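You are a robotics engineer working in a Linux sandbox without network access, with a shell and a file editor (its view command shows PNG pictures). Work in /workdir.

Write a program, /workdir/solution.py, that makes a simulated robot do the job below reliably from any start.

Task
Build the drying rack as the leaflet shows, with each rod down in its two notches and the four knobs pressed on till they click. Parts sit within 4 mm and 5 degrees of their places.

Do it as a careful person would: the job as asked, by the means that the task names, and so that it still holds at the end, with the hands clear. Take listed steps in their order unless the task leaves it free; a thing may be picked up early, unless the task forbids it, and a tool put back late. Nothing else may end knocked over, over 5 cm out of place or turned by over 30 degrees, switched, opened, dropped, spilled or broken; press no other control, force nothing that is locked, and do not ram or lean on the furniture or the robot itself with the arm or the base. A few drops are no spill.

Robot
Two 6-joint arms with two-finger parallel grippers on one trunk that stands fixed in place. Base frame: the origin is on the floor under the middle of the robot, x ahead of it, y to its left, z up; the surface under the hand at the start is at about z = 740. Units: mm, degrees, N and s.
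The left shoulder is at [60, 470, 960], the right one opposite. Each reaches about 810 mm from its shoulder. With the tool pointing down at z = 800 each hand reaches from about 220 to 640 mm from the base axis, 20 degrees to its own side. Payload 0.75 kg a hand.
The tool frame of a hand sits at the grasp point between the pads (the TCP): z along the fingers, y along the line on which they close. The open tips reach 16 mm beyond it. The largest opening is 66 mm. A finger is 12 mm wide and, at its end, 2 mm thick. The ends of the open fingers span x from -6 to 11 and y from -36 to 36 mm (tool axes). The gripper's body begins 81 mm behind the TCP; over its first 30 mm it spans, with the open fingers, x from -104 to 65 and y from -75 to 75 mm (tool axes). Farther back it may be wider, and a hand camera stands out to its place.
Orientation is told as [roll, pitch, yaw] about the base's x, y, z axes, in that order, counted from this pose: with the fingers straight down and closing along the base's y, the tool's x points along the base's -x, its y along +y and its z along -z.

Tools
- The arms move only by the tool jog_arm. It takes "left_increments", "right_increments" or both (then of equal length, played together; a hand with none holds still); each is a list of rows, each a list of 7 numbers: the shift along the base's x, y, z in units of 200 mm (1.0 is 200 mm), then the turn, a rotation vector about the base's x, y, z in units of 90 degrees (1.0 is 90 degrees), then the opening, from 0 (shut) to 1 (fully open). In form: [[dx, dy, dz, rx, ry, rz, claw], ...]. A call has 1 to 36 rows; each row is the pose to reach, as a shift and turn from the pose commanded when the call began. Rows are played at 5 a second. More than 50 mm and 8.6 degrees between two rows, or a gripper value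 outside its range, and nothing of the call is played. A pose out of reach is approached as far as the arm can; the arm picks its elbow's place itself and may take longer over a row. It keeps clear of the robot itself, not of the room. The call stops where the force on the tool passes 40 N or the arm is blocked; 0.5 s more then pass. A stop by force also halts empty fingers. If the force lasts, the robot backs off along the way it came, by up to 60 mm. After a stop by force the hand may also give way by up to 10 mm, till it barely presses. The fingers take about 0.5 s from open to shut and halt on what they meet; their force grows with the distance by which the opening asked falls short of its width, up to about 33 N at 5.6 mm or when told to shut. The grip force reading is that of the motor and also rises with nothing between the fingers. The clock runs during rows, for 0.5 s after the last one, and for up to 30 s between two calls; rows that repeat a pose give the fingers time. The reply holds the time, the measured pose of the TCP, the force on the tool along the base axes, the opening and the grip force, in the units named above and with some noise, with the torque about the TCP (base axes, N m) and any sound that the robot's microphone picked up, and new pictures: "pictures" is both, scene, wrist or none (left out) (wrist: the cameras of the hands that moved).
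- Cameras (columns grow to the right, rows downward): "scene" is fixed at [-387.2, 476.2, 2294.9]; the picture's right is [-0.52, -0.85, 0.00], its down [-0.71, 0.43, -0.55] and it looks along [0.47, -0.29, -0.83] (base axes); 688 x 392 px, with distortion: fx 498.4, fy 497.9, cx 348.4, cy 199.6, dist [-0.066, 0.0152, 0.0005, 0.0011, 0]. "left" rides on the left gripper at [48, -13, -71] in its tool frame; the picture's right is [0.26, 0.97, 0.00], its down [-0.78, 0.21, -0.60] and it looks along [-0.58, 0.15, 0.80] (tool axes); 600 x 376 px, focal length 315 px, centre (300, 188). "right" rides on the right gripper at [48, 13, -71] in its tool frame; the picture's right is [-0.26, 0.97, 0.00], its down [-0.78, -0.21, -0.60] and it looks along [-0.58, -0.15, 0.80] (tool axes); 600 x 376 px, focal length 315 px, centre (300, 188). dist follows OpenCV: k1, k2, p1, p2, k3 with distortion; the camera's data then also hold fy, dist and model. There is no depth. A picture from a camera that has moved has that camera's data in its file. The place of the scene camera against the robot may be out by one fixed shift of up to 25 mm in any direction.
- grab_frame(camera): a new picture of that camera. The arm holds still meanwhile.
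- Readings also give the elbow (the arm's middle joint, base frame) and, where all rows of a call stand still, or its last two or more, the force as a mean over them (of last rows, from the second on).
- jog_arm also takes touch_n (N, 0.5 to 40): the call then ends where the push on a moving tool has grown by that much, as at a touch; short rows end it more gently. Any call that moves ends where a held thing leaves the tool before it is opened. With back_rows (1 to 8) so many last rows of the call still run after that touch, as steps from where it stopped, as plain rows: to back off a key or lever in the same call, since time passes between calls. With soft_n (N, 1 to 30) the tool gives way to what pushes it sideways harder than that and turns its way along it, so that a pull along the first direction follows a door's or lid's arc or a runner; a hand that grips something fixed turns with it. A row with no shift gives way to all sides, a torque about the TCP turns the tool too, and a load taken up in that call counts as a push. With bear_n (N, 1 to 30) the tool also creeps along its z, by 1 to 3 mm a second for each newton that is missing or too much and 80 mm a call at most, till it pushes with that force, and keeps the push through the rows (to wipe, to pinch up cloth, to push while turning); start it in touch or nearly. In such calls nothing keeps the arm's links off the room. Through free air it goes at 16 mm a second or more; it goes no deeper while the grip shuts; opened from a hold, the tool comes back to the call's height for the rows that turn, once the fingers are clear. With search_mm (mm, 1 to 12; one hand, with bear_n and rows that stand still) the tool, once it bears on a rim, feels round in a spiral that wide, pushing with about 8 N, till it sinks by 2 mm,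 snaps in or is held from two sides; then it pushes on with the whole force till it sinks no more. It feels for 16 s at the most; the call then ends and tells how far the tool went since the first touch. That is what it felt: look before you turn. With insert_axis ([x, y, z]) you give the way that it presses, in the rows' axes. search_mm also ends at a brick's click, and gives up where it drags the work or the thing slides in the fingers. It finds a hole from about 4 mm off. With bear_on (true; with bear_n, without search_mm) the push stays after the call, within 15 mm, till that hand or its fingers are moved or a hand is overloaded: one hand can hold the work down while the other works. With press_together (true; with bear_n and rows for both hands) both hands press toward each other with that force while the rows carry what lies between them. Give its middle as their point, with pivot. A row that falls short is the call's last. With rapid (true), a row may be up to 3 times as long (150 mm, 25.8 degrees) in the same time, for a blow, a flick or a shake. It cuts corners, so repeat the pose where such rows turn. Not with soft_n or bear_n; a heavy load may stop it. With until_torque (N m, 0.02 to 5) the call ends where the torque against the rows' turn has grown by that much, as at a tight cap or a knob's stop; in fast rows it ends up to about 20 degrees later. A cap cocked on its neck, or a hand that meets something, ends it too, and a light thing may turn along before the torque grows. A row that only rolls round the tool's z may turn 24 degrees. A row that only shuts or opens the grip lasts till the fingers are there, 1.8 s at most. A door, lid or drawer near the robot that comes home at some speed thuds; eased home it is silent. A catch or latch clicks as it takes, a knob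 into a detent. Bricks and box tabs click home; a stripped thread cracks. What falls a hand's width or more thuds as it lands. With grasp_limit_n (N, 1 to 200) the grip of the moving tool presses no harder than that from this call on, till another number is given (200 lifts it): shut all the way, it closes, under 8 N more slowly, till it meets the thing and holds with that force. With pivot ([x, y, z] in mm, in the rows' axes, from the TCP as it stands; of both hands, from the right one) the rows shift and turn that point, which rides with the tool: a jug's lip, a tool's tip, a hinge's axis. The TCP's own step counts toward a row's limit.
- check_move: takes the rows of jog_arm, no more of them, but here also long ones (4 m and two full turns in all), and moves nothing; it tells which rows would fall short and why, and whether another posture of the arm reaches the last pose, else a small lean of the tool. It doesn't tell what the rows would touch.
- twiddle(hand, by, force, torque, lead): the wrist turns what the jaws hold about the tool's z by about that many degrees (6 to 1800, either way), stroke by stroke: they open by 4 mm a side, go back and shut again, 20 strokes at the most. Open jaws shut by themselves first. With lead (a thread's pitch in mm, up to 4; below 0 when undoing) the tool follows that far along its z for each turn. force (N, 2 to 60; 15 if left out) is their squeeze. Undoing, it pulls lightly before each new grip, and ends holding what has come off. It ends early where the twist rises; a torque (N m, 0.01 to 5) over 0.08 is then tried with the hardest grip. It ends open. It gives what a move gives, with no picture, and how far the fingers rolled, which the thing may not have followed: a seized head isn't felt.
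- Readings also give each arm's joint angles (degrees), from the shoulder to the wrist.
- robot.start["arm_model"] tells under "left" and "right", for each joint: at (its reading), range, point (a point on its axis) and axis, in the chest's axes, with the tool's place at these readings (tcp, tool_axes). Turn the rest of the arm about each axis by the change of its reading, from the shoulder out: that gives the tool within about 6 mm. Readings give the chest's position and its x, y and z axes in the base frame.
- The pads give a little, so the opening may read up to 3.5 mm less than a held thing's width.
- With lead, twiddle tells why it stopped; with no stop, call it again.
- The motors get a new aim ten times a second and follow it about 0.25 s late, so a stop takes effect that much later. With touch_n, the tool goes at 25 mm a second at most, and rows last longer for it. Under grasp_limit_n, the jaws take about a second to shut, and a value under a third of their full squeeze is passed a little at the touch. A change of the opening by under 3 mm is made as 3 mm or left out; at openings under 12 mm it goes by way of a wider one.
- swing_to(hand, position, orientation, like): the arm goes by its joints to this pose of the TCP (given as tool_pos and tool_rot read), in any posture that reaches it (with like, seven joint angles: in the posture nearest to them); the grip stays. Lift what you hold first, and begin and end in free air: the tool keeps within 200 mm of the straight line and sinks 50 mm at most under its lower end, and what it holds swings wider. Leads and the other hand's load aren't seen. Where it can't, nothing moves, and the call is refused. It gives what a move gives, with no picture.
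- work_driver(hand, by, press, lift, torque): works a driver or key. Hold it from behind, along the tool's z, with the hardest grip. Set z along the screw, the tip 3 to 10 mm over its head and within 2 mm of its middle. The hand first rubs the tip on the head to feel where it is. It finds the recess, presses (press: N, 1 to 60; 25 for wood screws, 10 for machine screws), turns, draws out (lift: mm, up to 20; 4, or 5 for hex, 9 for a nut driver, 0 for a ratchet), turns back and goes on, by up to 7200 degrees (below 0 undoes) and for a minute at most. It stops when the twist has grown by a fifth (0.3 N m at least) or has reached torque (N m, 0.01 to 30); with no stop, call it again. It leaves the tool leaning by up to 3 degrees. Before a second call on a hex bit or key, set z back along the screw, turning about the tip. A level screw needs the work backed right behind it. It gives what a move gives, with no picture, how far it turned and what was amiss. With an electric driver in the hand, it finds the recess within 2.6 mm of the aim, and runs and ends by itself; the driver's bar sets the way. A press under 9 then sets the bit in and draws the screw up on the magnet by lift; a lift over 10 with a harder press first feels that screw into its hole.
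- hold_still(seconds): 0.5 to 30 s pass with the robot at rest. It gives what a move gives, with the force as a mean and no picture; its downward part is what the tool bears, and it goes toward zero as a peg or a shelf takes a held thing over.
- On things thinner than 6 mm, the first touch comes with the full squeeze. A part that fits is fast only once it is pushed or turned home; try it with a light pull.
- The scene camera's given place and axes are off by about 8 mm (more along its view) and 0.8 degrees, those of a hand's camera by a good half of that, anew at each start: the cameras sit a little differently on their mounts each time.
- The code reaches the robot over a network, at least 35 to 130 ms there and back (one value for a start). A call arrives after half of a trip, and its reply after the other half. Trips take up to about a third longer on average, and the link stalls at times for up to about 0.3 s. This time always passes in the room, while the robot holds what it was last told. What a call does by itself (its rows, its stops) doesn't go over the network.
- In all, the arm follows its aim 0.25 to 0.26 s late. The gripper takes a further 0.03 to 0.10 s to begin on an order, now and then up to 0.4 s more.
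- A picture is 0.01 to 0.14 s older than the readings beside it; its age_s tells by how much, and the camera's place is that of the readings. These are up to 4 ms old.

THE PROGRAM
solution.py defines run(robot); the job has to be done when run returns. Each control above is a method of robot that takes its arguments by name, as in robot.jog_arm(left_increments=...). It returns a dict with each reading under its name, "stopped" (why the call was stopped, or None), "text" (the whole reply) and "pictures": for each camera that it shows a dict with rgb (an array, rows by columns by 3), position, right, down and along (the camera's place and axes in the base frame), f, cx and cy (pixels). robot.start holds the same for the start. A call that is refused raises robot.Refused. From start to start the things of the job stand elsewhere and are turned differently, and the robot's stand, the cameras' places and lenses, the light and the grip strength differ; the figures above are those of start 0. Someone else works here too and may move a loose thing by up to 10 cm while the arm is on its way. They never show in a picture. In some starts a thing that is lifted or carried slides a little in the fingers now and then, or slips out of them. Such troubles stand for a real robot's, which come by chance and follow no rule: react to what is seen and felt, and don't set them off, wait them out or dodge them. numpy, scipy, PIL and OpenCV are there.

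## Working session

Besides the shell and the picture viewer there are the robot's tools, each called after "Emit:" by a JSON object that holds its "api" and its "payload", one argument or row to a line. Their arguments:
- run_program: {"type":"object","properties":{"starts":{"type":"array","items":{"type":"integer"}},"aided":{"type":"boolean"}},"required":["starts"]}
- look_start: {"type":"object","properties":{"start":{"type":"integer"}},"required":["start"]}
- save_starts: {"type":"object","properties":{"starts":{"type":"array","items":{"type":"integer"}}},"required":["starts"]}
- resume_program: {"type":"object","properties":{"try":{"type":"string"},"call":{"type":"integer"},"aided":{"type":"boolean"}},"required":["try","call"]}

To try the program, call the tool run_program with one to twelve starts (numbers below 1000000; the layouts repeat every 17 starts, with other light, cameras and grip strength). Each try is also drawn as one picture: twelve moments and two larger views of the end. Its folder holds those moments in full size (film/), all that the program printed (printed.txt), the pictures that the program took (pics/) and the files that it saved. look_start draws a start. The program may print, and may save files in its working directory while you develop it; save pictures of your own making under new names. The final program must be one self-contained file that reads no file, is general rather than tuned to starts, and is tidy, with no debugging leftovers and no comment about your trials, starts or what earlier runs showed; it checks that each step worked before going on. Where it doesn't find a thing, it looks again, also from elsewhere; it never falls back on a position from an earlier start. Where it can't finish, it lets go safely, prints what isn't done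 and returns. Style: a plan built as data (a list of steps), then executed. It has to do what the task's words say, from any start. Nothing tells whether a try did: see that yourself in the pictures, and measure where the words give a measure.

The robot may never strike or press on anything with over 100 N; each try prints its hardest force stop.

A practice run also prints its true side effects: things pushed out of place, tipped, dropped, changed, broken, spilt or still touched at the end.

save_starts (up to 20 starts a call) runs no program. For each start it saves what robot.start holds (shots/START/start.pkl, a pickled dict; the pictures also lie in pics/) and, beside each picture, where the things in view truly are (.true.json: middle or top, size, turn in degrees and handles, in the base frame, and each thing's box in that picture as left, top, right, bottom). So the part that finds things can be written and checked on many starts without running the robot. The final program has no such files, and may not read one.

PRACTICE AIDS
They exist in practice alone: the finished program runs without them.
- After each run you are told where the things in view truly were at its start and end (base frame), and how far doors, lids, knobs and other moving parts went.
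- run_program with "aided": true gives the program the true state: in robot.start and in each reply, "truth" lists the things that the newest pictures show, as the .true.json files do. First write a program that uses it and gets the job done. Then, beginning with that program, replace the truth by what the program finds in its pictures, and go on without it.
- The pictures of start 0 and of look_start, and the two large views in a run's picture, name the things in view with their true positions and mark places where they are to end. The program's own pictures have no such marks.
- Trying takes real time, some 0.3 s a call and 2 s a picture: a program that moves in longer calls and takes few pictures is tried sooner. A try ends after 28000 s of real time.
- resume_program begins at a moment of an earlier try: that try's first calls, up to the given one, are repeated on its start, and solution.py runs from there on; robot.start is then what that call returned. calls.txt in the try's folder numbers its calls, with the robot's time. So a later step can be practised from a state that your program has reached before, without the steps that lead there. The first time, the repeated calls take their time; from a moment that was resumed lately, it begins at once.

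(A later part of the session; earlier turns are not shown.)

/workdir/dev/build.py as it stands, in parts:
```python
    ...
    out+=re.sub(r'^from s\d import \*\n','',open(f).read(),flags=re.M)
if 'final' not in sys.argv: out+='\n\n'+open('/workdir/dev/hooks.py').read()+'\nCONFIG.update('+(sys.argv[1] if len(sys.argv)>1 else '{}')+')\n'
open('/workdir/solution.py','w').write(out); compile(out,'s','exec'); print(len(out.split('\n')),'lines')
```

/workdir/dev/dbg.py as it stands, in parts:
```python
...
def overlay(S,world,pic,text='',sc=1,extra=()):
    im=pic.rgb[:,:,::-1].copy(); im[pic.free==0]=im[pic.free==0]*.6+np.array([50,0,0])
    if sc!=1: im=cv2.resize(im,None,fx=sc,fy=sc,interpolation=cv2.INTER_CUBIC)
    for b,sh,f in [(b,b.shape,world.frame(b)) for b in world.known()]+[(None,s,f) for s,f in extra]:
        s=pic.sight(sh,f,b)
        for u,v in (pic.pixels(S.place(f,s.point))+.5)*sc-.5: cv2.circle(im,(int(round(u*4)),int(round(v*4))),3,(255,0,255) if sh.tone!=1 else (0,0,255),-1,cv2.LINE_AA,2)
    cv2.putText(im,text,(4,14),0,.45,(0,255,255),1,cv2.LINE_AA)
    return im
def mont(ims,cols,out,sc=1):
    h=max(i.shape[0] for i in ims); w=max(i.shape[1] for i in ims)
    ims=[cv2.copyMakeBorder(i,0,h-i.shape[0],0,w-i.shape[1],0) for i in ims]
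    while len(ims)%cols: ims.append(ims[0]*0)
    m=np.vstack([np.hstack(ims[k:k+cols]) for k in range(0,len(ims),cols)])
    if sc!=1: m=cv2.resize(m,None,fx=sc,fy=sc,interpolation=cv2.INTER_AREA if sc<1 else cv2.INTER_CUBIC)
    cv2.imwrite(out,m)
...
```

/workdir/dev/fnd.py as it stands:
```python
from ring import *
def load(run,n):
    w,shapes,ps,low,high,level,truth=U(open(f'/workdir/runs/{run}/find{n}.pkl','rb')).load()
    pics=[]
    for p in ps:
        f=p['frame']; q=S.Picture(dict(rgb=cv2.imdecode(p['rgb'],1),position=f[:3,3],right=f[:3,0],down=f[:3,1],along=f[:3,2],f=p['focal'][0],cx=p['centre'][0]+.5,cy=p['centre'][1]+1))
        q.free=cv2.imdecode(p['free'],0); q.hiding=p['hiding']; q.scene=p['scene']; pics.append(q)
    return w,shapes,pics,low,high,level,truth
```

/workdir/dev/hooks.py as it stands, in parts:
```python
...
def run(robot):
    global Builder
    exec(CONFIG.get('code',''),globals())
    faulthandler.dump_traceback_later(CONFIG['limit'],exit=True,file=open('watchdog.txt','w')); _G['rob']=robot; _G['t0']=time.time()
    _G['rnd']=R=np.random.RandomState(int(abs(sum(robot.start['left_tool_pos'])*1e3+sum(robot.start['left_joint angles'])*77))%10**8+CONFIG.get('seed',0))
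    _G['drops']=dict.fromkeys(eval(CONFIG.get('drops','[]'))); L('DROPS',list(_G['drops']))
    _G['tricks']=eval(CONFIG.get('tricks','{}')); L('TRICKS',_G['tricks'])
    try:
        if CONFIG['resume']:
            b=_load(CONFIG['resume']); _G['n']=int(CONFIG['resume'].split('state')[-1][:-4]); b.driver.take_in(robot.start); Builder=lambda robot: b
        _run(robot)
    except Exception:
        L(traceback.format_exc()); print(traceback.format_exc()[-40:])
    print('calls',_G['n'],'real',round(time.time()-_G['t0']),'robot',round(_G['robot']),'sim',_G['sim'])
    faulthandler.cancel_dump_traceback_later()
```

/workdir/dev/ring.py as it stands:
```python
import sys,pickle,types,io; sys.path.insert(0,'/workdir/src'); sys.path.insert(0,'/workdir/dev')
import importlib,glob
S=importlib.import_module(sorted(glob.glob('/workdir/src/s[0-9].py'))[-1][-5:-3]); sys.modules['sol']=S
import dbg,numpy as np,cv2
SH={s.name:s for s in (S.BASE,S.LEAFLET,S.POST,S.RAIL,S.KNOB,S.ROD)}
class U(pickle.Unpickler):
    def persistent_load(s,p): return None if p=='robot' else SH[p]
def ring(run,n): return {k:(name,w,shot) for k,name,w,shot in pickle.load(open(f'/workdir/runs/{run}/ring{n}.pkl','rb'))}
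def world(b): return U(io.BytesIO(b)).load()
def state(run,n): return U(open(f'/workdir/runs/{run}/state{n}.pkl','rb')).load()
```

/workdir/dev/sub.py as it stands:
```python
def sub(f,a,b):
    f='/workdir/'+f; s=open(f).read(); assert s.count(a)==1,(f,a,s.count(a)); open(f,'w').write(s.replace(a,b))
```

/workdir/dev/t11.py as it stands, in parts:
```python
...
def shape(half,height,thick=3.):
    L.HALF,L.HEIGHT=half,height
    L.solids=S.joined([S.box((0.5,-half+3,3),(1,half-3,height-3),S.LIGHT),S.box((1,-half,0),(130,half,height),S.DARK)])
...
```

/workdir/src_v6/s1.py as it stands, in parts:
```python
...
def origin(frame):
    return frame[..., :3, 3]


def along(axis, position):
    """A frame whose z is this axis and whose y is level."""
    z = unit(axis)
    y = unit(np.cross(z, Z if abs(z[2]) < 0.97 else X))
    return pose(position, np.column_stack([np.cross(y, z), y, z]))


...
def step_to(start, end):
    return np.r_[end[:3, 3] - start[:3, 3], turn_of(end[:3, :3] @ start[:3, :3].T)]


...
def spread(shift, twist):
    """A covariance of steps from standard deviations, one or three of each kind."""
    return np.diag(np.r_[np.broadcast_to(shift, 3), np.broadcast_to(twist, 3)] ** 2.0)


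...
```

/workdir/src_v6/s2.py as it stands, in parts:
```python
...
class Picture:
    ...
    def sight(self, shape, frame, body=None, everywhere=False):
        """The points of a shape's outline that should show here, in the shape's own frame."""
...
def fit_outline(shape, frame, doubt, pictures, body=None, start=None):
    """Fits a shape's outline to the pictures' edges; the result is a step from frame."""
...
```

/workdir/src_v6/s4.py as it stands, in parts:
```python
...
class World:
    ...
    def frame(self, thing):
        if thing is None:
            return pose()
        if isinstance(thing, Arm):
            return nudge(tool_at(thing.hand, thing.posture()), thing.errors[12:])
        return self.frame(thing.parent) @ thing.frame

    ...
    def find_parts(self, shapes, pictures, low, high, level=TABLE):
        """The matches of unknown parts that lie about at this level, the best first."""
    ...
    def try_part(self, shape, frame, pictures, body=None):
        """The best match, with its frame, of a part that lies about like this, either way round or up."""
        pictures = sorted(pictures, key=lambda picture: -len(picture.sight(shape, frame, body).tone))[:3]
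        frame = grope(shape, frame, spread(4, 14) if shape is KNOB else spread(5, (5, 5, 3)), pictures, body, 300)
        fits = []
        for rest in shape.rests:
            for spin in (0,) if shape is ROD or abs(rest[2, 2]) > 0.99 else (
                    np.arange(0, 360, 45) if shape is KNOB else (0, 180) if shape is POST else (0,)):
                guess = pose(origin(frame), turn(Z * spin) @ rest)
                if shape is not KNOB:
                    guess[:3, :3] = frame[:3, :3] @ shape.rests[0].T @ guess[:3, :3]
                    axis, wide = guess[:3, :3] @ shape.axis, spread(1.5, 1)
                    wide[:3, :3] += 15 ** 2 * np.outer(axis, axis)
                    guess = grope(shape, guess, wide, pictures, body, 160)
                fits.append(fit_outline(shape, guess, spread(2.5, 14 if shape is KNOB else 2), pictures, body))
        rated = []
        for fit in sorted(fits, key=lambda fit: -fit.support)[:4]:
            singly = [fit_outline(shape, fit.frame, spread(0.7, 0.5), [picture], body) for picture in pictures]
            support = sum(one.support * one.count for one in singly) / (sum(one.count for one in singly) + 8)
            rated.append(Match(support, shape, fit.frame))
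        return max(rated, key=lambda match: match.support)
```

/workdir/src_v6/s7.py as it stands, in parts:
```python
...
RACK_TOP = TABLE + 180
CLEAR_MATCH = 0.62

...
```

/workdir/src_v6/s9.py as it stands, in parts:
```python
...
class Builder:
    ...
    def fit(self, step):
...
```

Emit:
{"api": "run_program", "payload": {
  "starts": [303,320,337,354],
  "aided": true
}}

```text
start 303: the program ran to its end; ended at 187 s after 80 calls; force stops 0; side effects: none; picture: runs/022_start303/film.png
truly, at the start (base frame, mm): rack base middle [405.0, -80.0, 760.0], turned -90.0 degrees; rack post middle [305.0, 299.0, 756.0], turned -90.0 degrees; rack post middle [305.0, 249.0, 756.0], turned -90.0 degrees; rack post middle [305.0, 199.0, 756.0], turned -90.0 degrees; rack post middle [305.0, 149.0, 756.0], turned -90.0 degrees; notched rail middle [435.0, 225.0, 758.0], turned 0.0 degrees; notched rail middle [483.0, 225.0, 758.0], turned 0.0 degrees; drying rod middle [375.0, -288.0, 754.0], turned -90.0 degrees; drying rod middle [375.0, -332.0, 754.0], turned -90.0 degrees; drying rod middle [375.0, -376.0, 754.0], turned -90.0 degrees; drying rod middle [375.0, -420.0, 754.0], turned -90.0 degrees; drying rod middle [375.0, -464.0, 754.0], turned -90.0 degrees; post knob middle [649.0, 310.0, 750.0], turned 86.0 degrees; post knob middle [566.0, 214.0, 750.0], turned 23.0 degrees; post knob middle [588.0, 323.0, 750.0], turned 169.0 degrees; post knob middle [530.0, 150.0, 758.0], turned -90.0 degrees
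truly, at the end (base frame, mm): rack base middle [405.0, -80.0, 760.0], turned -90.0 degrees; rack post middle [305.0, 299.0, 756.0], turned -90.0 degrees; notched rail middle [483.0, 225.0, 758.0], turned 0.0 degrees; drying rod middle [375.0, -288.0, 754.0], turned -90.0 degrees; drying rod middle [375.0, -332.0, 754.0], turned -90.0 degrees; drying rod middle [375.0, -376.0, 754.0], turned -90.0 degrees; drying rod middle [375.0, -420.0, 754.0], turned -90.0 degrees; drying rod middle [375.0, -464.0, 754.0], turned -90.0 degrees; post knob middle [649.0, 310.0, 750.0], turned 86.0 degrees; post knob middle [588.0, 323.0, 750.0], turned 169.0 degrees; post knob middle [530.0, 150.0, 758.0], turned -90.0 degrees; rod board middle [375.0, -375.0, 746.0], turned -90.0 degrees; post board middle [375.0, 225.0, 746.0], turned -90.0 degrees
^^^^^^^^^^^^^^^^
SystemError: last step

calls 80 real 178 robot 126 sim 186.6

start 320: the program ran to its end; ended at 184 s after 80 calls; force stops 0; side effects: none; picture: runs/022_start320/film.png
truly, at the start (base frame, mm): rack base middle [405.0, -80.0, 760.0], turned -90.0 degrees; rack post middle [305.0, 299.0, 756.0], turned -90.0 degrees; rack post middle [305.0, 249.0, 756.0], turned -90.0 degrees; rack post middle [305.0, 199.0, 756.0], turned -90.0 degrees; rack post middle [305.0, 149.0, 756.0], turned -90.0 degrees; notched rail middle [435.0, 225.0, 758.0], turned 0.0 degrees; notched rail middle [483.0, 225.0, 758.0], turned 0.0 degrees; drying rod middle [375.0, -288.0, 754.0], turned -90.0 degrees; drying rod middle [375.0, -332.0, 754.0], turned -90.0 degrees; drying rod middle [375.0, -376.0, 754.0], turned -90.0 degrees; drying rod middle [375.0, -420.0, 754.0], turned -90.0 degrees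; drying rod middle [375.0, -464.0, 754.0], turned -90.0 degrees; post knob middle [649.0, 310.0, 750.0], turned 86.0 degrees; post knob middle [566.0, 214.0, 750.0], turned 23.0 degrees; post knob middle [588.0, 323.0, 750.0], turned 169.0 degrees; post knob middle [530.0, 150.0, 758.0], turned -90.0 degrees
truly, at the end (base frame, mm): rack base middle [405.0, -80.0, 760.0], turned -90.0 degrees; rack post middle [305.0, 199.0, 756.0], turned -90.0 degrees; rack post middle [305.0, 149.0, 756.0], turned -90.0 degrees; notched rail middle [435.0, 225.0, 758.0], turned 0.0 degrees; notched rail middle [483.0, 225.0, 758.0], turned 0.0 degrees; drying rod middle [375.0, -288.0, 754.0], turned -90.0 degrees; drying rod middle [375.0, -332.0, 754.0], turned -90.0 degrees; drying rod middle [375.0, -376.0, 754.0], turned -90.0 degrees; drying rod middle [375.0, -420.0, 754.0], turned -90.0 degrees; drying rod middle [375.0, -464.0, 754.0], turned -90.0 degrees; post knob middle [649.0, 310.0, 750.0], turned 86.0 degrees; post knob middle [566.0, 214.0, 750.0], turned 23.0 degrees; post knob middle [530.0, 150.0, 758.0], turned -90.0 degrees; rod board middle [375.0, -375.0, 746.0], turned -90.0 degrees; post board middle [375.0, 225.0, 746.0], turned -90.0 degrees
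^^^^^^^^^^^^^^^^
SystemError: last step

calls 80 real 181 robot 124 sim 184.4

start 337: the program ran to its end; ended at 201 s after 89 calls; force stops 0; side effects: none; picture: runs/022_start337/film.png
truly, at the start (base frame, mm): rack base middle [405.0, -80.0, 760.0], turned -90.0 degrees; rack post middle [305.0, 299.0, 756.0], turned -90.0 degrees; rack post middle [305.0, 249.0, 756.0], turned -90.0 degrees; rack post middle [305.0, 199.0, 756.0], turned -90.0 degrees; rack post middle [305.0, 149.0, 756.0], turned -90.0 degrees; notched rail middle [435.0, 225.0, 758.0], turned 0.0 degrees; notched rail middle [483.0, 225.0, 758.0], turned 0.0 degrees; drying rod middle [375.0, -288.0, 754.0], turned -90.0 degrees; drying rod middle [375.0, -332.0, 754.0], turned -90.0 degrees; drying rod middle [375.0, -376.0, 754.0], turned -90.0 degrees; drying rod middle [375.0, -420.0, 754.0], turned -90.0 degrees; drying rod middle [375.0, -464.0, 754.0], turned -90.0 degrees; post knob middle [649.0, 310.0, 750.0], turned 86.0 degrees; post knob middle [566.0, 214.0, 750.0], turned 23.0 degrees; post knob middle [588.0, 323.0, 750.0], turned 169.0 degrees; post knob middle [530.0, 150.0, 758.0], turned -90.0 degrees
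truly, at the end (base frame, mm): rack base middle [405.0, -80.0, 760.0], turned -90.0 degrees; rack post middle [305.0, 299.0, 756.0], turned -90.0 degrees; rack post middle [305.0, 249.0, 756.0], turned -90.0 degrees; rack post middle [305.0, 199.0, 756.0], turned -90.0 degrees; rack post middle [305.0, 149.0, 756.0], turned -90.0 degrees; notched rail middle [435.0, 225.0, 758.0], turned 0.0 degrees; notched rail middle [483.0, 225.0, 758.0], turned 0.0 degrees; drying rod middle [375.0, -288.0, 754.0], turned -90.0 degrees; drying rod middle [375.0, -332.0, 754.0], turned -90.0 degrees; drying rod middle [375.0, -376.0, 754.0], turned -90.0 degrees; drying rod middle [375.0, -420.0, 754.0], turned -90.0 degrees; drying rod middle [375.0, -464.0, 754.0], turned -90.0 degrees; post knob middle [649.0, 310.0, 750.0], turned 86.0 degrees; post knob middle [588.0, 323.0, 750.0], turned 169.0 degrees; rod board middle [375.0, -375.0, 746.0], turned -90.0 degrees; post board middle [375.0, 225.0, 746.0], turned -90.0 degrees
^^^^^^^^^^^^^^^^
SystemError: last step

calls 89 real 191 robot 137 sim 201.1

start 354: the program ran to its end; ended at 185 s after 80 calls; force stops 0; side effects: none; picture: runs/022_start354/film.png
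truly, at the start (base frame, mm): rack base middle [405.0, -80.0, 760.0], turned -90.0 degrees; rack post middle [305.0, 299.0, 756.0], turned -90.0 degrees; rack post middle [305.0, 249.0, 756.0], turned -90.0 degrees; rack post middle [305.0, 199.0, 756.0], turned -90.0 degrees; rack post middle [305.0, 149.0, 756.0], turned -90.0 degrees; notched rail middle [435.0, 225.0, 758.0], turned 0.0 degrees; notched rail middle [483.0, 225.0, 758.0], turned 0.0 degrees; drying rod middle [375.0, -288.0, 754.0], turned -90.0 degrees; drying rod middle [375.0, -332.0, 754.0], turned -90.0 degrees; drying rod middle [375.0, -376.0, 754.0], turned -90.0 degrees; drying rod middle [375.0, -420.0, 754.0], turned -90.0 degrees; drying rod middle [375.0, -464.0, 754.0], turned -90.0 degrees; post knob middle [649.0, 310.0, 750.0], turned 86.0 degrees; post knob middle [566.0, 214.0, 750.0], turned 23.0 degrees; post knob middle [588.0, 323.0, 750.0], turned 169.0 degrees; post knob middle [530.0, 150.0, 758.0], turned -90.0 degrees
truly, at the end (base frame, mm): rack base middle [405.0, -80.0, 760.0], turned -90.0 degrees; rack post middle [305.0, 299.0, 756.0], turned -90.0 degrees; rack post middle [305.0, 249.0, 756.0], turned -90.0 degrees; rack post middle [305.0, 199.0, 756.0], turned -90.0 degrees; notched rail middle [435.0, 225.0, 758.0], turned 0.0 degrees; notched rail middle [483.0, 225.0, 758.0], turned 0.0 degrees; drying rod middle [375.0, -288.0, 754.0], turned -90.0 degrees; drying rod middle [375.0, -332.0, 754.0], turned -90.0 degrees; drying rod middle [375.0, -376.0, 754.0], turned -90.0 degrees; drying rod middle [375.0, -420.0, 754.0], turned -90.0 degrees; drying rod middle [375.0, -464.0, 754.0], turned -90.0 degrees; post knob middle [649.0, 310.0,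 750.0], turned 86.0 degrees; post knob middle [566.0, 214.0, 750.0], turned 23.0 degrees; post knob middle [588.0, 323.0, 750.0], turned 169.0 degrees; post knob middle [530.0, 150.0, 758.0], turned -90.0 degrees; rod board middle [375.0, -375.0, 746.0], turned -90.0 degrees
^^^^^^^^^^^^^^^^
SystemError: last step

calls 80 real 185 robot 127 sim 184.5
```

```bash
cd /workdir; for r in runs/022_*; do echo $r; grep -h " found" $r/dev.txt | grep -oE "post [0-9.]+ \[[^]]*\] \[[^]]*\]"; grep STUDIED $r/dev.txt; done; python3 - <<'E'
import cv2,sys,glob; sys.path.insert(0,'/workdir/dev'); import dbg
fs=sorted(glob.glob('/workdir/runs/021_start303/pics/*_left.png'))
print([f.split('/')[-1][:3] for f in fs][:32])
E
```

```text
runs/022_start303
post 0.95 [303.1 300.  754.6] [10.  0.  0.]
post 0.94 [305.7 249.7 753.6] [10.   0.1  0. ]
post 0.91 [303.9 148.4 752.3] [10.   0.1  0. ]
post 0.68 [302.7 199.2 753. ] [-10.  -0.  -0.]
runs/022_start320
post 0.97 [303.2 249.1 751. ] [10.   0.1  0. ]
post 0.94 [302.9 299.6 751.9] [10.   0.1 -0. ]
post 0.94 [302.3 198.4 750.3] [10.   0.1  0. ]
post 0.90 [304.7 149.  755.9] [10.   0.1 -0. ]
runs/022_start337
post 0.97 [302.7 299.5 752.3] [10.   0.1  0. ]
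post 0.96 [302.8 249.  751.5] [10.   0.1  0.1]
post 0.89 [302.9 198.4 751. ] [10.   0.1  0. ]
post 0.71 [306.2 147.1 749.5] [10.   0.1  0. ]
runs/022_start354
post 0.92 [304.8 249.8 755.4] [10.   0.  -0.1]
post 0.92 [304.2 150.4 760.2] [10.  -0.1 -0.6]
post 0.91 [302.8 299.8 755.9] [10.   0.   0.2]
post 0.84 [303.6 199.5 753.6] [10.   0.1  0.2]
post 0.59 [185.9 351.  771.7] [ -0.1 -10.   -0.2]
['000', '002', '008', '011', '013', '016', '019', '022', '025', '028', '056', '059', '061', '064', '066', '068', '071', '073', '075', '105', '107', '111', '114', '134', '137', '140', '143', '153', '161', '163', '167', '170']
```

```bash
cd /workdir && ls runs/022_start303/find* && cat > /tmp/a.py <<'E'
import sys,glob; sys.path.insert(0,'/workdir/dev')
from fnd import *
n=sorted(int(f.split('find')[1][:-4]) for f in glob.glob('/workdir/runs/022_start303/find*'))[0]
w,shapes,pics,low,high,level,truth=load('022_start303',n)
for y in (149.,199.,249.,299.):
  for sg in (1,-1):
    f=S.along(sg*S.X,np.array([303.5,y,754.]))
    ps=sorted(range(len(pics)),key=lambda i:-len(pics[i].sight(S.POST,f).tone))[:4]
    out=[]
    for i in ps:
        p=pics[i]; fit=S.fit_outline(S.POST,f,S.spread(2,1),[p]); out.append(f'{i}:{fit.count}:{fit.support:.2f} {S.step_to(f,fit.frame)[:3].round(1)}')
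    m=w.try_part(S.POST,f,pics); print(y,sg,out,round(m.support,2),S.origin(m.frame),m.frame[0,2].round(1))
E
python3 /tmp/a.py
```

```text
runs/022_start303/find60.pkl
runs/022_start303/find79.pkl
149.0 1 ['0:81:1.00 [ 2.3 -0.1  0.6]', '5:42:1.00 [ 0.4  0.3 -0.7]', '2:13:1.00 [-0.8  0.2  0.2]', '1:0:0.00 [0. 0. 0.]'] 0.91 [303.89 148.37 752.25] 1.0
149.0 -1 ['0:75:0.69 [-0.6 -0.4 -0.4]', '5:34:0.62 [-0.1  0.3 -0.4]', '2:11:0.00 [-2.1 -0.4 -0.6]', '1:0:0.00 [0. 0. 0.]'] 0.91 [303.9  148.36 752.21] 1.0
199.0 1 ['5:69:1.00 [ 0.1  0.1 -1.1]', '0:65:1.00 [1.8 0.2 0.7]', '2:1:0.00 [0. 0. 0.]', '1:0:0.00 [0. 0. 0.]'] 0.6 [301.75 199.18 752.99] -1.0
199.0 -1 ['5:62:0.76 [-0.7  1.1  0.3]', '0:59:0.61 [-0.7  0.2 -0.5]', '2:2:0.00 [0. 0. 0.]', '1:0:0.00 [0. 0. 0.]'] 0.62 [301.72 199.17 752.96] -1.0
249.0 1 ['5:68:1.00 [-0.4  0.7 -0.3]', '0:50:1.00 [1.5 0.4 0.7]', '1:0:0.00 [0. 0. 0.]', '2:0:0.00 [0. 0. 0.]'] 0.94 [305.73 249.63 753.56] 1.0
249.0 -1 ['5:74:0.71 [-2.4  1.2  0.5]', '0:43:0.58 [-0.7  0.7 -0.3]', '1:0:0.00 [0. 0. 0.]', '2:0:0.00 [0. 0. 0.]'] 0.93 [305.68 249.71 753.71] 1.0
299.0 1 ['5:103:1.00 [-0.3  0.7  0. ]', '4:32:0.97 [-0.9  1.   0.3]', '0:30:1.00 [1.5 0.7 0.6]', '1:0:0.00 [0. 0. 0.]'] 0.95 [303.01 299.94 754.51] 1.0
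299.0 -1 ['5:104:0.65 [-2.8  1.1  0.9]', '0:27:0.37 [-0.2 -1.5 -0.7]', '4:24:0.38 [-1.9 -1.1  0.4]', '1:0:0.00 [0. 0. 0.]'] 0.95 [303.03 299.94 754.55] 1.0
```

```bash
cd /workdir && cat > /tmp/a.py <<'E'
import sys,glob; sys.path.insert(0,'/workdir/dev')
from fnd import *
import s4
w,shapes,pics,low,high,level,truth=load('022_start303',60)
f=S.along(S.X,np.array([303.5,199,754.]))
g0,f0=s4.grope,s4.fit_outline
def g(sh,fr,d,p,*a,**k):
    r=g0(sh,fr,d,p,*a,**k); print('grope',S.origin(fr),fr[:3,2],'->',S.origin(r),r[:3,2]); return r
def ff(sh,fr,d,p,*a,**k):
    r=f0(sh,fr,d,p,*a,**k); print(' fit',len(p),S.origin(r.frame),r.frame[:3,2],round(r.support,2),r.count); return r
s4.grope,s4.fit_outline=g,ff
w.try_part(S.POST,f,pics)
dbg.mont([dbg.overlay(S,w,pics[i],str(i),extra=[(S.POST,f)]) for i in (0,5)],2,'/workdir/pics/ov.png')
E
python3 /tmp/a.py
```

```text
grope [303.5 199.  754. ] [1. 0. 0.] -> [304.42 198.41 752.15] [1.   0.01 0.02]
grope [304.42 198.41 752.15] [1.   0.01 0.02] -> [304.65 198.26 751.83] [1.   0.01 0.03]
 fit 3 [306.17 199.16 752.98] [1.   0.01 0.  ] 0.69 136
grope [304.42 198.41 752.15] [-1.   -0.01 -0.02] -> [303.46 198.83 751.42] [-1.   -0.02 -0.02]
 fit 3 [301.75 199.18 752.99] [-1. -0. -0.] 0.58 122
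 fit 1 [306.08 199.16 752.99] [1.   0.01 0.  ] 0.3 70
 fit 1 [306.1  199.18 752.98] [1.   0.01 0.  ] 1.0 66
 fit 1 [306.17 199.16 752.98] [1.   0.01 0.  ] 0.0 2
 fit 1 [301.65 199.22 753.05] [-1. -0. -0.] 0.69 62
 fit 1 [301.76 199.18 752.98] [-1. -0. -0.] 0.61 58
 fit 1 [301.75 199.18 752.99] [-1. -0. -0.] 0.0 3
```

```bash
cd /workdir && cat > /tmp/b.py <<'E'
import sys,glob; sys.path.insert(0,'/workdir/dev')
from fnd import *
import s4
sp0=s4.spread
sh=float(sys.argv[1])
s4.spread=lambda a,b: sp0(sh,0.5) if (np.ndim(a)==0 and np.ndim(b)==0 and a==0.7 and b==0.5) else sp0(a,b)
for f in sorted(glob.glob('/workdir/runs/02[02]_*/find*.pkl'))+sorted(glob.glob('/workdir/runs/019_*/find*.pkl')):
    run=f.split('/')[-2]; n=int(f.split('find')[-1][:-4])
    w,shapes,pics,low,high,level,truth=load(run,n)
    r=w.find_parts(shapes,pics,low,high,level)
    print(run[-3:],n,' '.join(f"{m.shape.name[:2]}{m.support:.2f}"+('!' if m.shape is S.POST and m.frame[0,2]<0.9 else '') for m in r),flush=True)
E
(OMP_NUM_THREADS=1 timeout 550 python3 /tmp/b.py 0.7 > /tmp/b07.txt 2>&1 & OMP_NUM_THREADS=1 timeout 550 python3 /tmp/b.py 1.6 > /tmp/b16.txt 2>&1; wait); cat /tmp/b07.txt; echo; cat /tmp/b16.txt
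```

```text
214 59 ra0.97 ra0.96 kn0.91 kn0.90 kn0.88 kn0.85 po0.63 po0.60 po0.60
214 78 ro0.97 ro0.97 ro0.97 ro0.94 ro0.92
303 60 ra0.95 po0.95 kn0.94 ra0.94 po0.94 kn0.92 kn0.92 po0.91 kn0.85 po0.68!
303 79 ro0.98 ro0.98 ro0.98 ro0.97 ro0.94
320 60 po0.97 po0.94 po0.94 kn0.94 po0.90 ra0.90 ra0.86 kn0.85 kn0.83 kn0.82
320 79 ro0.97 ro0.97 ro0.96 ro0.93 ro0.87 ro0.74 ro0.55
337 69 po0.97 po0.96 ra0.94 kn0.93 ra0.91 kn0.90 po0.89 kn0.89 kn0.82 po0.71
337 88 ro0.97 ro0.97 ro0.97 ro0.96 ro0.94 ro0.68 ro0.53
354 60 ra0.95 po0.92 po0.92 po0.91 ra0.90 kn0.90 kn0.86 kn0.85 kn0.84 po0.84 po0.59!
354 79 ro0.97 ro0.97 ro0.93 ro0.92 ro0.88
203 103 po0.90
204 333 ra0.95
213 292 ra0.96
213 711 ro0.89
214 246 po0.95

214 59 ra0.97 ra0.96 kn0.91 kn0.90 kn0.88 kn0.85 po0.75 po0.65 po0.65 po0.63
214 78 ro0.97 ro0.97 ro0.97 ro0.94 ro0.92
303 60 ra0.95 po0.95 ra0.95 po0.95 kn0.94 po0.94 po0.93 kn0.93 kn0.92 kn0.85
303 79 ro0.98 ro0.98 ro0.97 ro0.97 ro0.94
320 60 po0.97 po0.95 po0.94 kn0.94 po0.92 kn0.91 ra0.91 kn0.90 ra0.89 kn0.83
320 79 ro0.97 ro0.97 ro0.97 ro0.97 ro0.97 ro0.69 ro0.63
337 69 po0.97 po0.96 ra0.96 po0.96 ra0.94 kn0.93 kn0.90 kn0.88 po0.82 kn0.82
337 88 ro0.98 ro0.97 ro0.97 ro0.96 ro0.95 ro0.70 ro0.52
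354 60 ra0.96 po0.93 po0.92 po0.92 ra0.91 kn0.90 kn0.86 kn0.86 po0.84 kn0.83 po0.59!
354 79 ro0.97 ro0.97 ro0.97 ro0.96 ro0.94
203 103 po0.91
204 333 ra0.95
213 292 ra0.96
213 711 ro0.89
214 246 po0.94
```

```bash
cd /workdir && python3 - <<'E'
import sys; sys.path.insert(0,'dev')
from sub import sub
sub('src/s4.py','fit.frame, spread(0.7, 0.5), [picture], body)','fit.frame, spread(1.6, 0.5), [picture], body)')
sub('src/s7.py','CLEAR_MATCH = 0.62','CLEAR_MATCH = 0.78')
sub('dev/hooks.py',"print(traceback.format_exc()[-40:])","print(traceback.format_exc()[-200:])")
E
python3 dev/build.py "dict(limit=9000,drops='[int(R.randint(2,17))]',tricks='dict(setdown=int(R.randint(2,17)),loose=int(R.randint(8,12)),lean=int(R.randint(12,18)))')"
```

```text
2589 lines
```

Emit:
{"api": "run_program", "payload": {
  "starts": [310,311,312,313,314,315,316,317],
  "aided": true
}}

```text
start 310: the program ran to its end; ended at 1630 s after 888 calls; force stops 0; side effects: none; picture: runs/023_start310/film.png
truly, at the start (base frame, mm): rack base middle [406.0, -96.0, 760.0], turned -90.0 degrees; rack post middle [305.0, 299.0, 756.0], turned -90.0 degrees; rack post middle [305.0, 249.0, 756.0], turned -90.0 degrees; rack post middle [305.0, 199.0, 756.0], turned -90.0 degrees; rack post middle [305.0, 149.0, 756.0], turned -90.0 degrees; notched rail middle [435.0, 225.0, 758.0], turned 0.0 degrees; notched rail middle [483.0, 225.0, 758.0], turned 0.0 degrees; drying rod middle [375.0, -288.0, 754.0], turned -90.0 degrees; drying rod middle [375.0, -332.0, 754.0], turned -90.0 degrees; drying rod middle [375.0, -376.0, 754.0], turned -90.0 degrees; drying rod middle [375.0, -420.0, 754.0], turned -90.0 degrees; drying rod middle [375.0, -464.0, 754.0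], turned -90.0 degrees; post knob middle [568.0, 309.0, 750.0], turned -101.0 degrees; post knob middle [697.0, 152.0, 750.0], turned 172.0 degrees; post knob middle [597.0, 243.0, 750.0], turned 138.0 degrees; post knob middle [562.0, 73.0, 750.0], turned 148.0 degrees
truly, at the end (base frame, mm): rack base middle [406.0, -96.0, 760.0], turned -90.0 degrees; rack post middle [497.0, -226.0, 853.0], turned 171.0 degrees; rack post middle [316.0, -227.0, 853.0], turned 171.0 degrees; rack post middle [495.0, 34.0, 853.0], turned -125.0 degrees; rack post middle [315.0, 33.0, 853.0], turned -143.0 degrees; notched rail middle [407.0, -227.0, 928.0], turned -90.0 degrees; notched rail middle [406.0, 34.0, 928.0], turned 91.0 degrees; drying rod middle [342.0, -96.0, 933.0], turned 0.0 degrees; drying rod middle [374.0, -96.0, 933.0], turned 0.0 degrees; drying rod middle [406.0, -96.0, 933.0], turned 0.0 degrees; drying rod middle [470.0, -95.0, 933.0], turned 0.0 degrees; drying rod middle [438.0, -95.0, 933.0], turned 0.0 degrees; post knob middle [316.0, -227.0, 949.0], turned -160.0 degrees; post knob middle [315.0, 34.0, 949.0], turned 126.0 degrees; post knob middle [495.0, 35.0, 949.0], turned 74.0 degrees; post knob middle [497.0, -226.0, 949.0], turned 27.0 degrees
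790 Trying again to fit the rod at -64.0: the right arm was stopped: forced drop
The rack is built.
calls 888 real 1650 robot 1496 sim 1629.8

start 311: the program ran to its end; ended at 1850 s after 1092 calls; force stops 1, the hardest at 42 N; side effects: none; picture: runs/023_start311/film.png
truly, at the start (base frame, mm): rack base middle [407.0, -97.0, 760.0], turned -90.0 degrees; rack post middle [305.0, 299.0, 756.0], turned -90.0 degrees; rack post middle [305.0, 249.0, 756.0], turned -90.0 degrees; rack post middle [305.0, 199.0, 756.0], turned -90.0 degrees; rack post middle [305.0, 149.0, 756.0], turned -90.0 degrees; notched rail middle [435.0, 225.0, 758.0], turned 0.0 degrees; notched rail middle [483.0, 225.0, 758.0], turned 0.0 degrees; drying rod middle [375.0, -288.0, 754.0], turned -90.0 degrees; drying rod middle [375.0, -332.0, 754.0], turned -90.0 degrees; drying rod middle [375.0, -376.0, 754.0], turned -90.0 degrees; drying rod middle [375.0, -420.0, 754.0], turned -90.0 degrees; drying rod middle [375.0, -464.0, 754.0], turned -90.0 degrees; post knob middle [580.0, 321.0, 750.0], turned -16.0 degrees; post knob middle [715.0, 206.0, 750.0], turned 123.0 degrees; post knob middle [605.0, 213.0, 750.0], turned 25.0 degrees; post knob middle [581.0, 215.0, 753.0], turned -108.0 degrees
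truly, at the end (base frame, mm): rack base middle [407.0, -97.0, 760.0], turned -90.0 degrees; rack post middle [317.0, -228.0, 853.0], turned -141.0 degrees; rack post middle [497.0, -227.0, 853.0], turned -179.0 degrees; rack post middle [496.0, 33.0, 853.0], turned -123.0 degrees; rack post middle [316.0, 33.0, 853.0], turned -156.0 degrees; notched rail middle [408.0, -228.0, 928.0], turned -90.0 degrees; notched rail middle [407.0, 33.0, 928.0], turned 90.0 degrees; drying rod middle [343.0, -97.0, 933.0], turned 0.0 degrees; drying rod middle [375.0, -97.0, 933.0], turned 0.0 degrees; drying rod middle [407.0, -97.0, 933.0], turned 0.0 degrees; drying rod middle [471.0, -97.0, 933.0], turned 0.0 degrees; drying rod middle [439.0, -96.0, 933.0], turned 0.0 degrees; post knob middle [317.0, -229.0, 949.0], turned -80.0 degrees; post knob middle [496.0, 34.0, 949.0], turned 92.0 degrees; post knob middle [497.0, -227.0, 949.0], turned 40.0 degrees; post knob middle [316.0, 34.0, 949.0], turned 3.0 degrees
549 Trying again to fit the knob at (-1, 1): the left arm was stopped: stopped in row 17 (left hand): the held thing left the tool; the commanded pose is now the measured one
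623 Trying again to fit the knob at (-1, 1): the left arm was stopped: stopped in row 12 (left hand): the held thing left the tool; the commanded pose is now the measured one
655 Trying again to fit the knob at (-1, 1): the left arm was stopped: stopped in row 1 (left hand): the force on the tool passed its limit at 42 N (the readings are from after the stop); the commanded pose is now the measured one
870 Trying again to fit the rod at -32.0: the right arm was stopped: forced drop
The rack is built.
calls 1092 real 1833 robot 1663 sim 1850.3

start 312: the program ran to its end; ended at 1952 s after 1083 calls; force stops 0; side effects: none; picture: runs/023_start312/film.png
truly, at the start (base frame, mm): rack base middle [346.0, -36.0, 760.0], turned -90.0 degrees; rack post middle [305.0, 349.0, 756.0], turned -90.0 degrees; rack post middle [305.0, 299.0, 756.0], turned -90.0 degrees; rack post middle [305.0, 249.0, 756.0], turned -90.0 degrees; rack post middle [305.0, 199.0, 756.0], turned -90.0 degrees; notched rail middle [435.0, 275.0, 758.0], turned 0.0 degrees; notched rail middle [483.0, 275.0, 758.0], turned 0.0 degrees; drying rod middle [375.0, -238.0, 754.0], turned -90.0 degrees; drying rod middle [375.0, -282.0, 754.0], turned -90.0 degrees; drying rod middle [375.0, -326.0, 754.0], turned -90.0 degrees; drying rod middle [375.0, -370.0, 754.0], turned -90.0 degrees; drying rod middle [375.0, -414.0, 754.0], turned -90.0 degrees; post knob middle [536.0, 297.0, 758.0], turned -138.0 degrees; post knob middle [571.0, 210.0, 750.0], turned -177.0 degrees; post knob middle [624.0, 236.0, 750.0], turned -77.0 degrees; post knob middle [712.0, 258.0, 750.0], turned 173.0 degrees
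truly, at the end (base frame, mm): rack base middle [346.0, -36.0, 760.0], turned -90.0 degrees; rack post middle [436.0, 94.0, 853.0], turned -124.0 degrees; rack post middle [257.0, -167.0, 853.0], turned -124.0 degrees; rack post middle [437.0, -166.0, 853.0], turned -173.0 degrees; rack post middle [256.0, 93.0, 853.0], turned -160.0 degrees; notched rail middle [346.0, 94.0, 928.0], turned 90.0 degrees; notched rail middle [347.0, -167.0, 928.0], turned 90.0 degrees; drying rod middle [282.0, -37.0, 933.0], turned -180.0 degrees; drying rod middle [314.0, -36.0, 933.0], turned 0.0 degrees; drying rod middle [346.0, -36.0, 933.0], turned -180.0 degrees; drying rod middle [378.0, -37.0, 933.0], turned 0.0 degrees; drying rod middle [410.0, -36.0, 933.0], turned 0.0 degrees; post knob middle [437.0, -166.0, 949.0], turned -120.0 degrees; post knob middle [256.0, 93.0, 949.0], turned 73.0 degrees; post knob middle [257.0, -167.0, 949.0], turned -89.0 degrees; post knob middle [436.0, 94.0, 949.0], turned 144.0 degrees
412 Trying again to fit the knob at (-1, -1): the left arm was stopped: stopped in row 8 (left hand): the held thing left the tool; the commanded pose is now the measured one
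910 Trying again to fit the rod at 0.0: the right arm was stopped: forced drop
The rack is built.
calls 1083 real 1874 robot 1707 sim 1951.6

start 313: the program ran to its end; ended at 1545 s after 864 calls; force stops 0; side effects: none; picture: runs/023_start313/film.png
truly, at the start (base frame, mm): rack base middle [370.0, -89.0, 760.0], turned -89.0 degrees; rack post middle [305.0, 299.0, 756.0], turned -90.0 degrees; rack post middle [305.0, 249.0, 756.0], turned -90.0 degrees; rack post middle [305.0, 199.0, 756.0], turned -90.0 degrees; rack post middle [305.0, 149.0, 756.0], turned -90.0 degrees; notched rail middle [435.0, 225.0, 758.0], turned 0.0 degrees; notched rail middle [483.0, 225.0, 758.0], turned 0.0 degrees; drying rod middle [375.0, -288.0, 754.0], turned -90.0 degrees; drying rod middle [375.0, -332.0, 754.0], turned -90.0 degrees; drying rod middle [375.0, -376.0, 754.0], turned -90.0 degrees; drying rod middle [375.0, -420.0, 754.0], turned -90.0 degrees; drying rod middle [375.0, -464.0, 754.0], turned -90.0 degrees; post knob middle [619.0, 327.0, 750.0], turned 65.0 degrees; post knob middle [608.0, 243.0, 750.0], turned 109.0 degrees; post knob middle [566.0, 249.0, 750.0], turned 6.0 degrees; post knob middle [535.0, 315.0, 758.0], turned -154.0 degrees
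truly, at the end (base frame, mm): rack base middle [370.0, -89.0, 760.0], turned -89.0 degrees; rack post middle [463.0, -217.0, 853.0], turned 177.0 degrees; rack post middle [457.0, 42.0, 853.0], turned -122.0 degrees; rack post middle [277.0, 39.0, 853.0], turned -99.0 degrees; notched rail middle [372.0, -219.0, 928.0], turned 92.0 degrees; notched rail middle [367.0, 40.0, 928.0], turned 91.0 degrees; drying rod middle [306.0, -91.0, 933.0], turned 1.0 degrees; drying rod middle [338.0, -90.0, 933.0], turned 1.0 degrees; drying rod middle [370.0, -90.0, 933.0], turned 1.0 degrees; drying rod middle [401.0, -89.0, 933.0], turned 1.0 degrees; drying rod middle [433.0, -88.0, 933.0], turned 1.0 degrees; post knob middle [457.0, 42.0, 949.0], turned 6.0 degrees; post knob middle [277.0, 39.0, 949.0], turned 63.0 degrees; post knob middle [463.0, -217.0, 949.0], turned -124.0 degrees; rod board middle [375.0, -377.0, 746.0], turned -90.0 degrees; post board middle [376.0, 228.0, 746.0], turned -90.0 degrees
92 Trying again to fit the post at (1, -1): the left arm was stopped: stopped in row 6 (left hand): the held thing left the tool; the commanded pose is now the measured one
209 Trying again to fit the post at (-1, -1): the left arm was stopped: stopped in row 12 (left hand): the held thing left the tool; the commanded pose is now the measured one
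The rack is built.
calls 864 real 1568 robot 1419 sim 1545.0

start 314: the program ran to its end; ended at 1805 s after 1072 calls; force stops 0; side effects: none; picture: runs/023_start314/film.png
truly, at the start (base frame, mm): rack base middle [394.0, 14.0, 760.0], turned -90.0 degrees; rack post middle [305.0, 399.0, 756.0], turned -90.0 degrees; rack post middle [305.0, 349.0, 756.0], turned -90.0 degrees; rack post middle [305.0, 299.0, 756.0], turned -90.0 degrees; rack post middle [305.0, 249.0, 756.0], turned -90.0 degrees; notched rail middle [435.0, 325.0, 758.0], turned 0.0 degrees; notched rail middle [483.0, 325.0, 758.0], turned 0.0 degrees; drying rod middle [375.0, -188.0, 754.0], turned -90.0 degrees; drying rod middle [375.0, -232.0, 754.0], turned -90.0 degrees; drying rod middle [375.0, -276.0, 754.0], turned -90.0 degrees; drying rod middle [375.0, -320.0, 754.0], turned -90.0 degrees; drying rod middle [375.0, -364.0, 754.0], turned -90.0 degrees; post knob middle [584.0, 392.0, 750.0], turned -159.0 degrees; post knob middle [569.0, 344.0, 752.0], turned 163.0 degrees; post knob middle [530.0, 300.0, 758.0], turned -90.0 degrees; post knob middle [607.0, 280.0, 750.0], turned 147.0 degrees
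truly, at the end (base frame, mm): rack base middle [394.0, 14.0, 760.0], turned -90.0 degrees; rack post middle [303.0, 143.0, 853.0], turned -126.0 degrees; rack post middle [305.0, -117.0, 853.0], turned -157.0 degrees; rack post middle [485.0, -115.0, 853.0], turned -179.0 degrees; rack post middle [483.0, 144.0, 853.0], turned -113.0 degrees; notched rail middle [395.0, -116.0, 928.0], turned 91.0 degrees; notched rail middle [393.0, 144.0, 928.0], turned 91.0 degrees; drying rod middle [330.0, 14.0, 933.0], turned -180.0 degrees; drying rod middle [362.0, 14.0, 933.0], turned 0.0 degrees; drying rod middle [394.0, 14.0, 933.0], turned 0.0 degrees; drying rod middle [426.0, 15.0, 933.0], turned 0.0 degrees; drying rod middle [458.0, 15.0, 933.0], turned 0.0 degrees; post knob middle [305.0, -117.0, 949.0], turned 60.0 degrees; post knob middle [303.0, 143.0, 949.0], turned -35.0 degrees; post knob middle [485.0, -115.0, 949.0], turned -72.0 degrees; post knob middle [482.0, 144.0, 949.0], turned 131.0 degrees
88 Trying again to fit the post at (1, -1): the left arm was stopped: stopped in row 7 (left hand): the held thing left the tool; the commanded pose is now the measured one
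465 Trying again to fit the knob at (-1, -1): the left arm was stopped: forced drop
The rack is built.
calls 1072 real 1842 robot 1687 sim 1804.6

start 315: the program ran to its end; ended at 1614 s after 870 calls; force stops 0; side effects: none; picture: runs/023_start315/film.png
truly, at the start (base frame, mm): rack base middle [398.0, 15.0, 760.0], turned -92.0 degrees; rack post middle [305.0, 399.0, 756.0], turned -90.0 degrees; rack post middle [305.0, 349.0, 756.0], turned -90.0 degrees; rack post middle [305.0, 299.0, 756.0], turned -90.0 degrees; rack post middle [305.0, 249.0, 756.0], turned -90.0 degrees; notched rail middle [435.0, 325.0, 758.0], turned 0.0 degrees; notched rail middle [483.0, 325.0, 758.0], turned 0.0 degrees; drying rod middle [375.0, -188.0, 754.0], turned -90.0 degrees; drying rod middle [375.0, -232.0, 754.0], turned -90.0 degrees; drying rod middle [375.0, -276.0, 754.0], turned -90.0 degrees; drying rod middle [375.0, -320.0, 754.0], turned -90.0 degrees; drying rod middle [375.0, -364.0, 754.0], turned -90.0 degrees; post knob middle [623.0, 339.0, 750.0], turned 47.0 degrees; post knob middle [592.0, 284.0, 750.0], turned -29.0 degrees; post knob middle [570.0, 340.0, 750.0], turned -127.0 degrees; post knob middle [708.0, 376.0, 750.0], turned 116.0 degrees
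truly, at the end (base frame, mm): rack base middle [398.0, 15.0, 760.0], turned -92.0 degrees; rack post middle [313.0, 149.0, 853.0], turned -126.0 degrees; rack post middle [304.0, -111.0, 853.0], turned -46.0 degrees; rack post middle [484.0, -118.0, 853.0], turned -155.0 degrees; rack post middle [493.0, 142.0, 853.0], turned -124.0 degrees; notched rail middle [393.0, -115.0, 928.0], turned -92.0 degrees; notched rail middle [403.0, 146.0, 928.0], turned 88.0 degrees; drying rod middle [334.0, 18.0, 933.0], turned 178.0 degrees; drying rod middle [366.0, 15.0, 933.0], turned -2.0 degrees; drying rod middle [399.0, 16.0, 933.0], turned -2.0 degrees; drying rod middle [430.0, 14.0, 933.0], turned -2.0 degrees; drying rod middle [462.0, 12.0, 933.0], turned -2.0 degrees; post knob middle [494.0, 143.0, 949.0], turned 33.0 degrees; post knob middle [304.0, -111.0, 949.0], turned -43.0 degrees; post knob middle [484.0, -118.0, 949.0], turned -126.0 degrees; post knob middle [313.0, 149.0, 949.0], turned 86.0 degrees
156 Trying again to fit the post at (-1, -1): the left arm was stopped: forced drop
The rack is built.
calls 870 real 1616 robot 1473 sim 1613.5

start 316: the program ran to its end; ended at 1505 s after 808 calls; force stops 0; side effects: none; picture: runs/023_start316/film.png
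truly, at the start (base frame, mm): rack base middle [343.0, -45.0, 760.0], turned -90.0 degrees; rack post middle [305.0, 349.0, 756.0], turned -90.0 degrees; rack post middle [305.0, 299.0, 756.0], turned -90.0 degrees; rack post middle [305.0, 249.0, 756.0], turned -90.0 degrees; rack post middle [305.0, 199.0, 756.0], turned -90.0 degrees; notched rail middle [435.0, 275.0, 758.0], turned 0.0 degrees; notched rail middle [483.0, 275.0, 758.0], turned 0.0 degrees; drying rod middle [375.0, -238.0, 754.0], turned -90.0 degrees; drying rod middle [375.0, -282.0, 754.0], turned -90.0 degrees; drying rod middle [375.0, -326.0, 754.0], turned -90.0 degrees; drying rod middle [375.0, -370.0, 754.0], turned -90.0 degrees; drying rod middle [375.0, -414.0, 754.0], turned -90.0 degrees; post knob middle [660.0, 264.0, 750.0], turned -134.0 degrees; post knob middle [590.0, 213.0, 750.0], turned 166.0 degrees; post knob middle [640.0, 355.0, 750.0], turned -35.0 degrees; post knob middle [530.0, 200.0, 758.0], turned -90.0 degrees
truly, at the end (base frame, mm): rack base middle [343.0, -45.0, 760.0], turned -90.0 degrees; rack post middle [434.0, 85.0, 853.0], turned -154.0 degrees; rack post middle [432.0, -175.0, 853.0], turned -161.0 degrees; rack post middle [252.0, -174.0, 853.0], turned -113.0 degrees; rack post middle [254.0, 86.0, 853.0], turned -157.0 degrees; notched rail middle [344.0, 85.0, 928.0], turned 90.0 degrees; drying rod middle [279.0, -44.0, 933.0], turned -1.0 degrees; drying rod middle [311.0, -46.0, 933.0], turned 0.0 degrees; drying rod middle [343.0, -45.0, 933.0], turned 0.0 degrees; drying rod middle [375.0, -45.0, 933.0], turned 0.0 degrees; drying rod middle [407.0, -46.0, 933.0], turned 0.0 degrees; post knob middle [254.0, 86.0, 949.0], turned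 -164.0 degrees; post knob middle [434.0, 85.0, 949.0], turned -65.0 degrees; rod board middle [375.0, -325.0, 746.0], turned -90.0 degrees; post board middle [374.0, 275.0, 746.0], turned -90.0 degrees
truly, parts that move: brown mailer left inner wall turns from 90 (shut) to 0 (open) degrees: 0 at the start, 0 to 0 on the way, 0 at the end
323 Trying again to fit the rail at 1: the left arm was stopped: stopped in row 7 (left hand): the held thing left the tool; the commanded pose is now the measured one
The rack is built.
calls 808 real 1529 robot 1384 sim 1504.6

start 317: the program ran to its end; ended at 1639 s after 895 calls; force stops 0; side effects: none; picture: runs/023_start317/film.png
truly, at the start (base frame, mm): rack base middle [377.0, 18.0, 760.0], turned -90.0 degrees; rack post middle [305.0, 399.0, 756.0], turned -90.0 degrees; rack post middle [305.0, 349.0, 756.0], turned -90.0 degrees; rack post middle [305.0, 299.0, 756.0], turned -90.0 degrees; rack post middle [305.0, 249.0, 756.0], turned -90.0 degrees; notched rail middle [435.0, 325.0, 758.0], turned 0.0 degrees; notched rail middle [483.0, 325.0, 758.0], turned 0.0 degrees; drying rod middle [375.0, -188.0, 754.0], turned -90.0 degrees; drying rod middle [375.0, -232.0, 754.0], turned -90.0 degrees; drying rod middle [375.0, -276.0, 754.0], turned -90.0 degrees; drying rod middle [375.0, -320.0, 754.0], turned -90.0 degrees; drying rod middle [375.0, -364.0, 754.0], turned -90.0 degrees; post knob middle [562.0, 435.0, 751.0], turned -102.0 degrees; post knob middle [530.0, 350.0, 758.0], turned -90.0 degrees; post knob middle [580.0, 373.0, 750.0], turned -64.0 degrees; post knob middle [665.0, 267.0, 750.0], turned 119.0 degrees
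truly, at the end (base frame, mm): rack base middle [377.0, 18.0, 760.0], turned -90.0 degrees; rack post middle [466.0, 148.0, 853.0], turned -124.0 degrees; rack post middle [286.0, 147.0, 853.0], turned -155.0 degrees; rack post middle [287.0, -113.0, 853.0], turned 29.0 degrees; rack post middle [467.0, -112.0, 853.0], turned -158.0 degrees; notched rail middle [378.0, -113.0, 928.0], turned -90.0 degrees; notched rail middle [376.0, 148.0, 928.0], turned 90.0 degrees; drying rod middle [312.0, 17.0, 933.0], turned 0.0 degrees; drying rod middle [344.0, 17.0, 933.0], turned 0.0 degrees; drying rod middle [377.0, 19.0, 933.0], turned 0.0 degrees; drying rod middle [408.0, 16.0, 933.0], turned 0.0 degrees; drying rod middle [441.0, 17.0, 933.0], turned 0.0 degrees; post knob middle [467.0, -112.0, 949.0], turned -95.0 degrees; post knob middle [287.0, -113.0, 949.0], turned -93.0 degrees; post knob middle [466.0, 148.0, 949.0], turned -95.0 degrees; post knob middle [286.0, 147.0, 949.0], turned 93.0 degrees
142 Trying again to fit the post at (-1, -1): the left arm was stopped: forced drop
812 Trying again to fit the rod at -64.0: the right arm was stopped: stopped in row 10 (right hand): the held thing left the tool; the commanded pose is now the measured one
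The rack is built.
calls 895 real 1608 robot 1449 sim 1638.8
```

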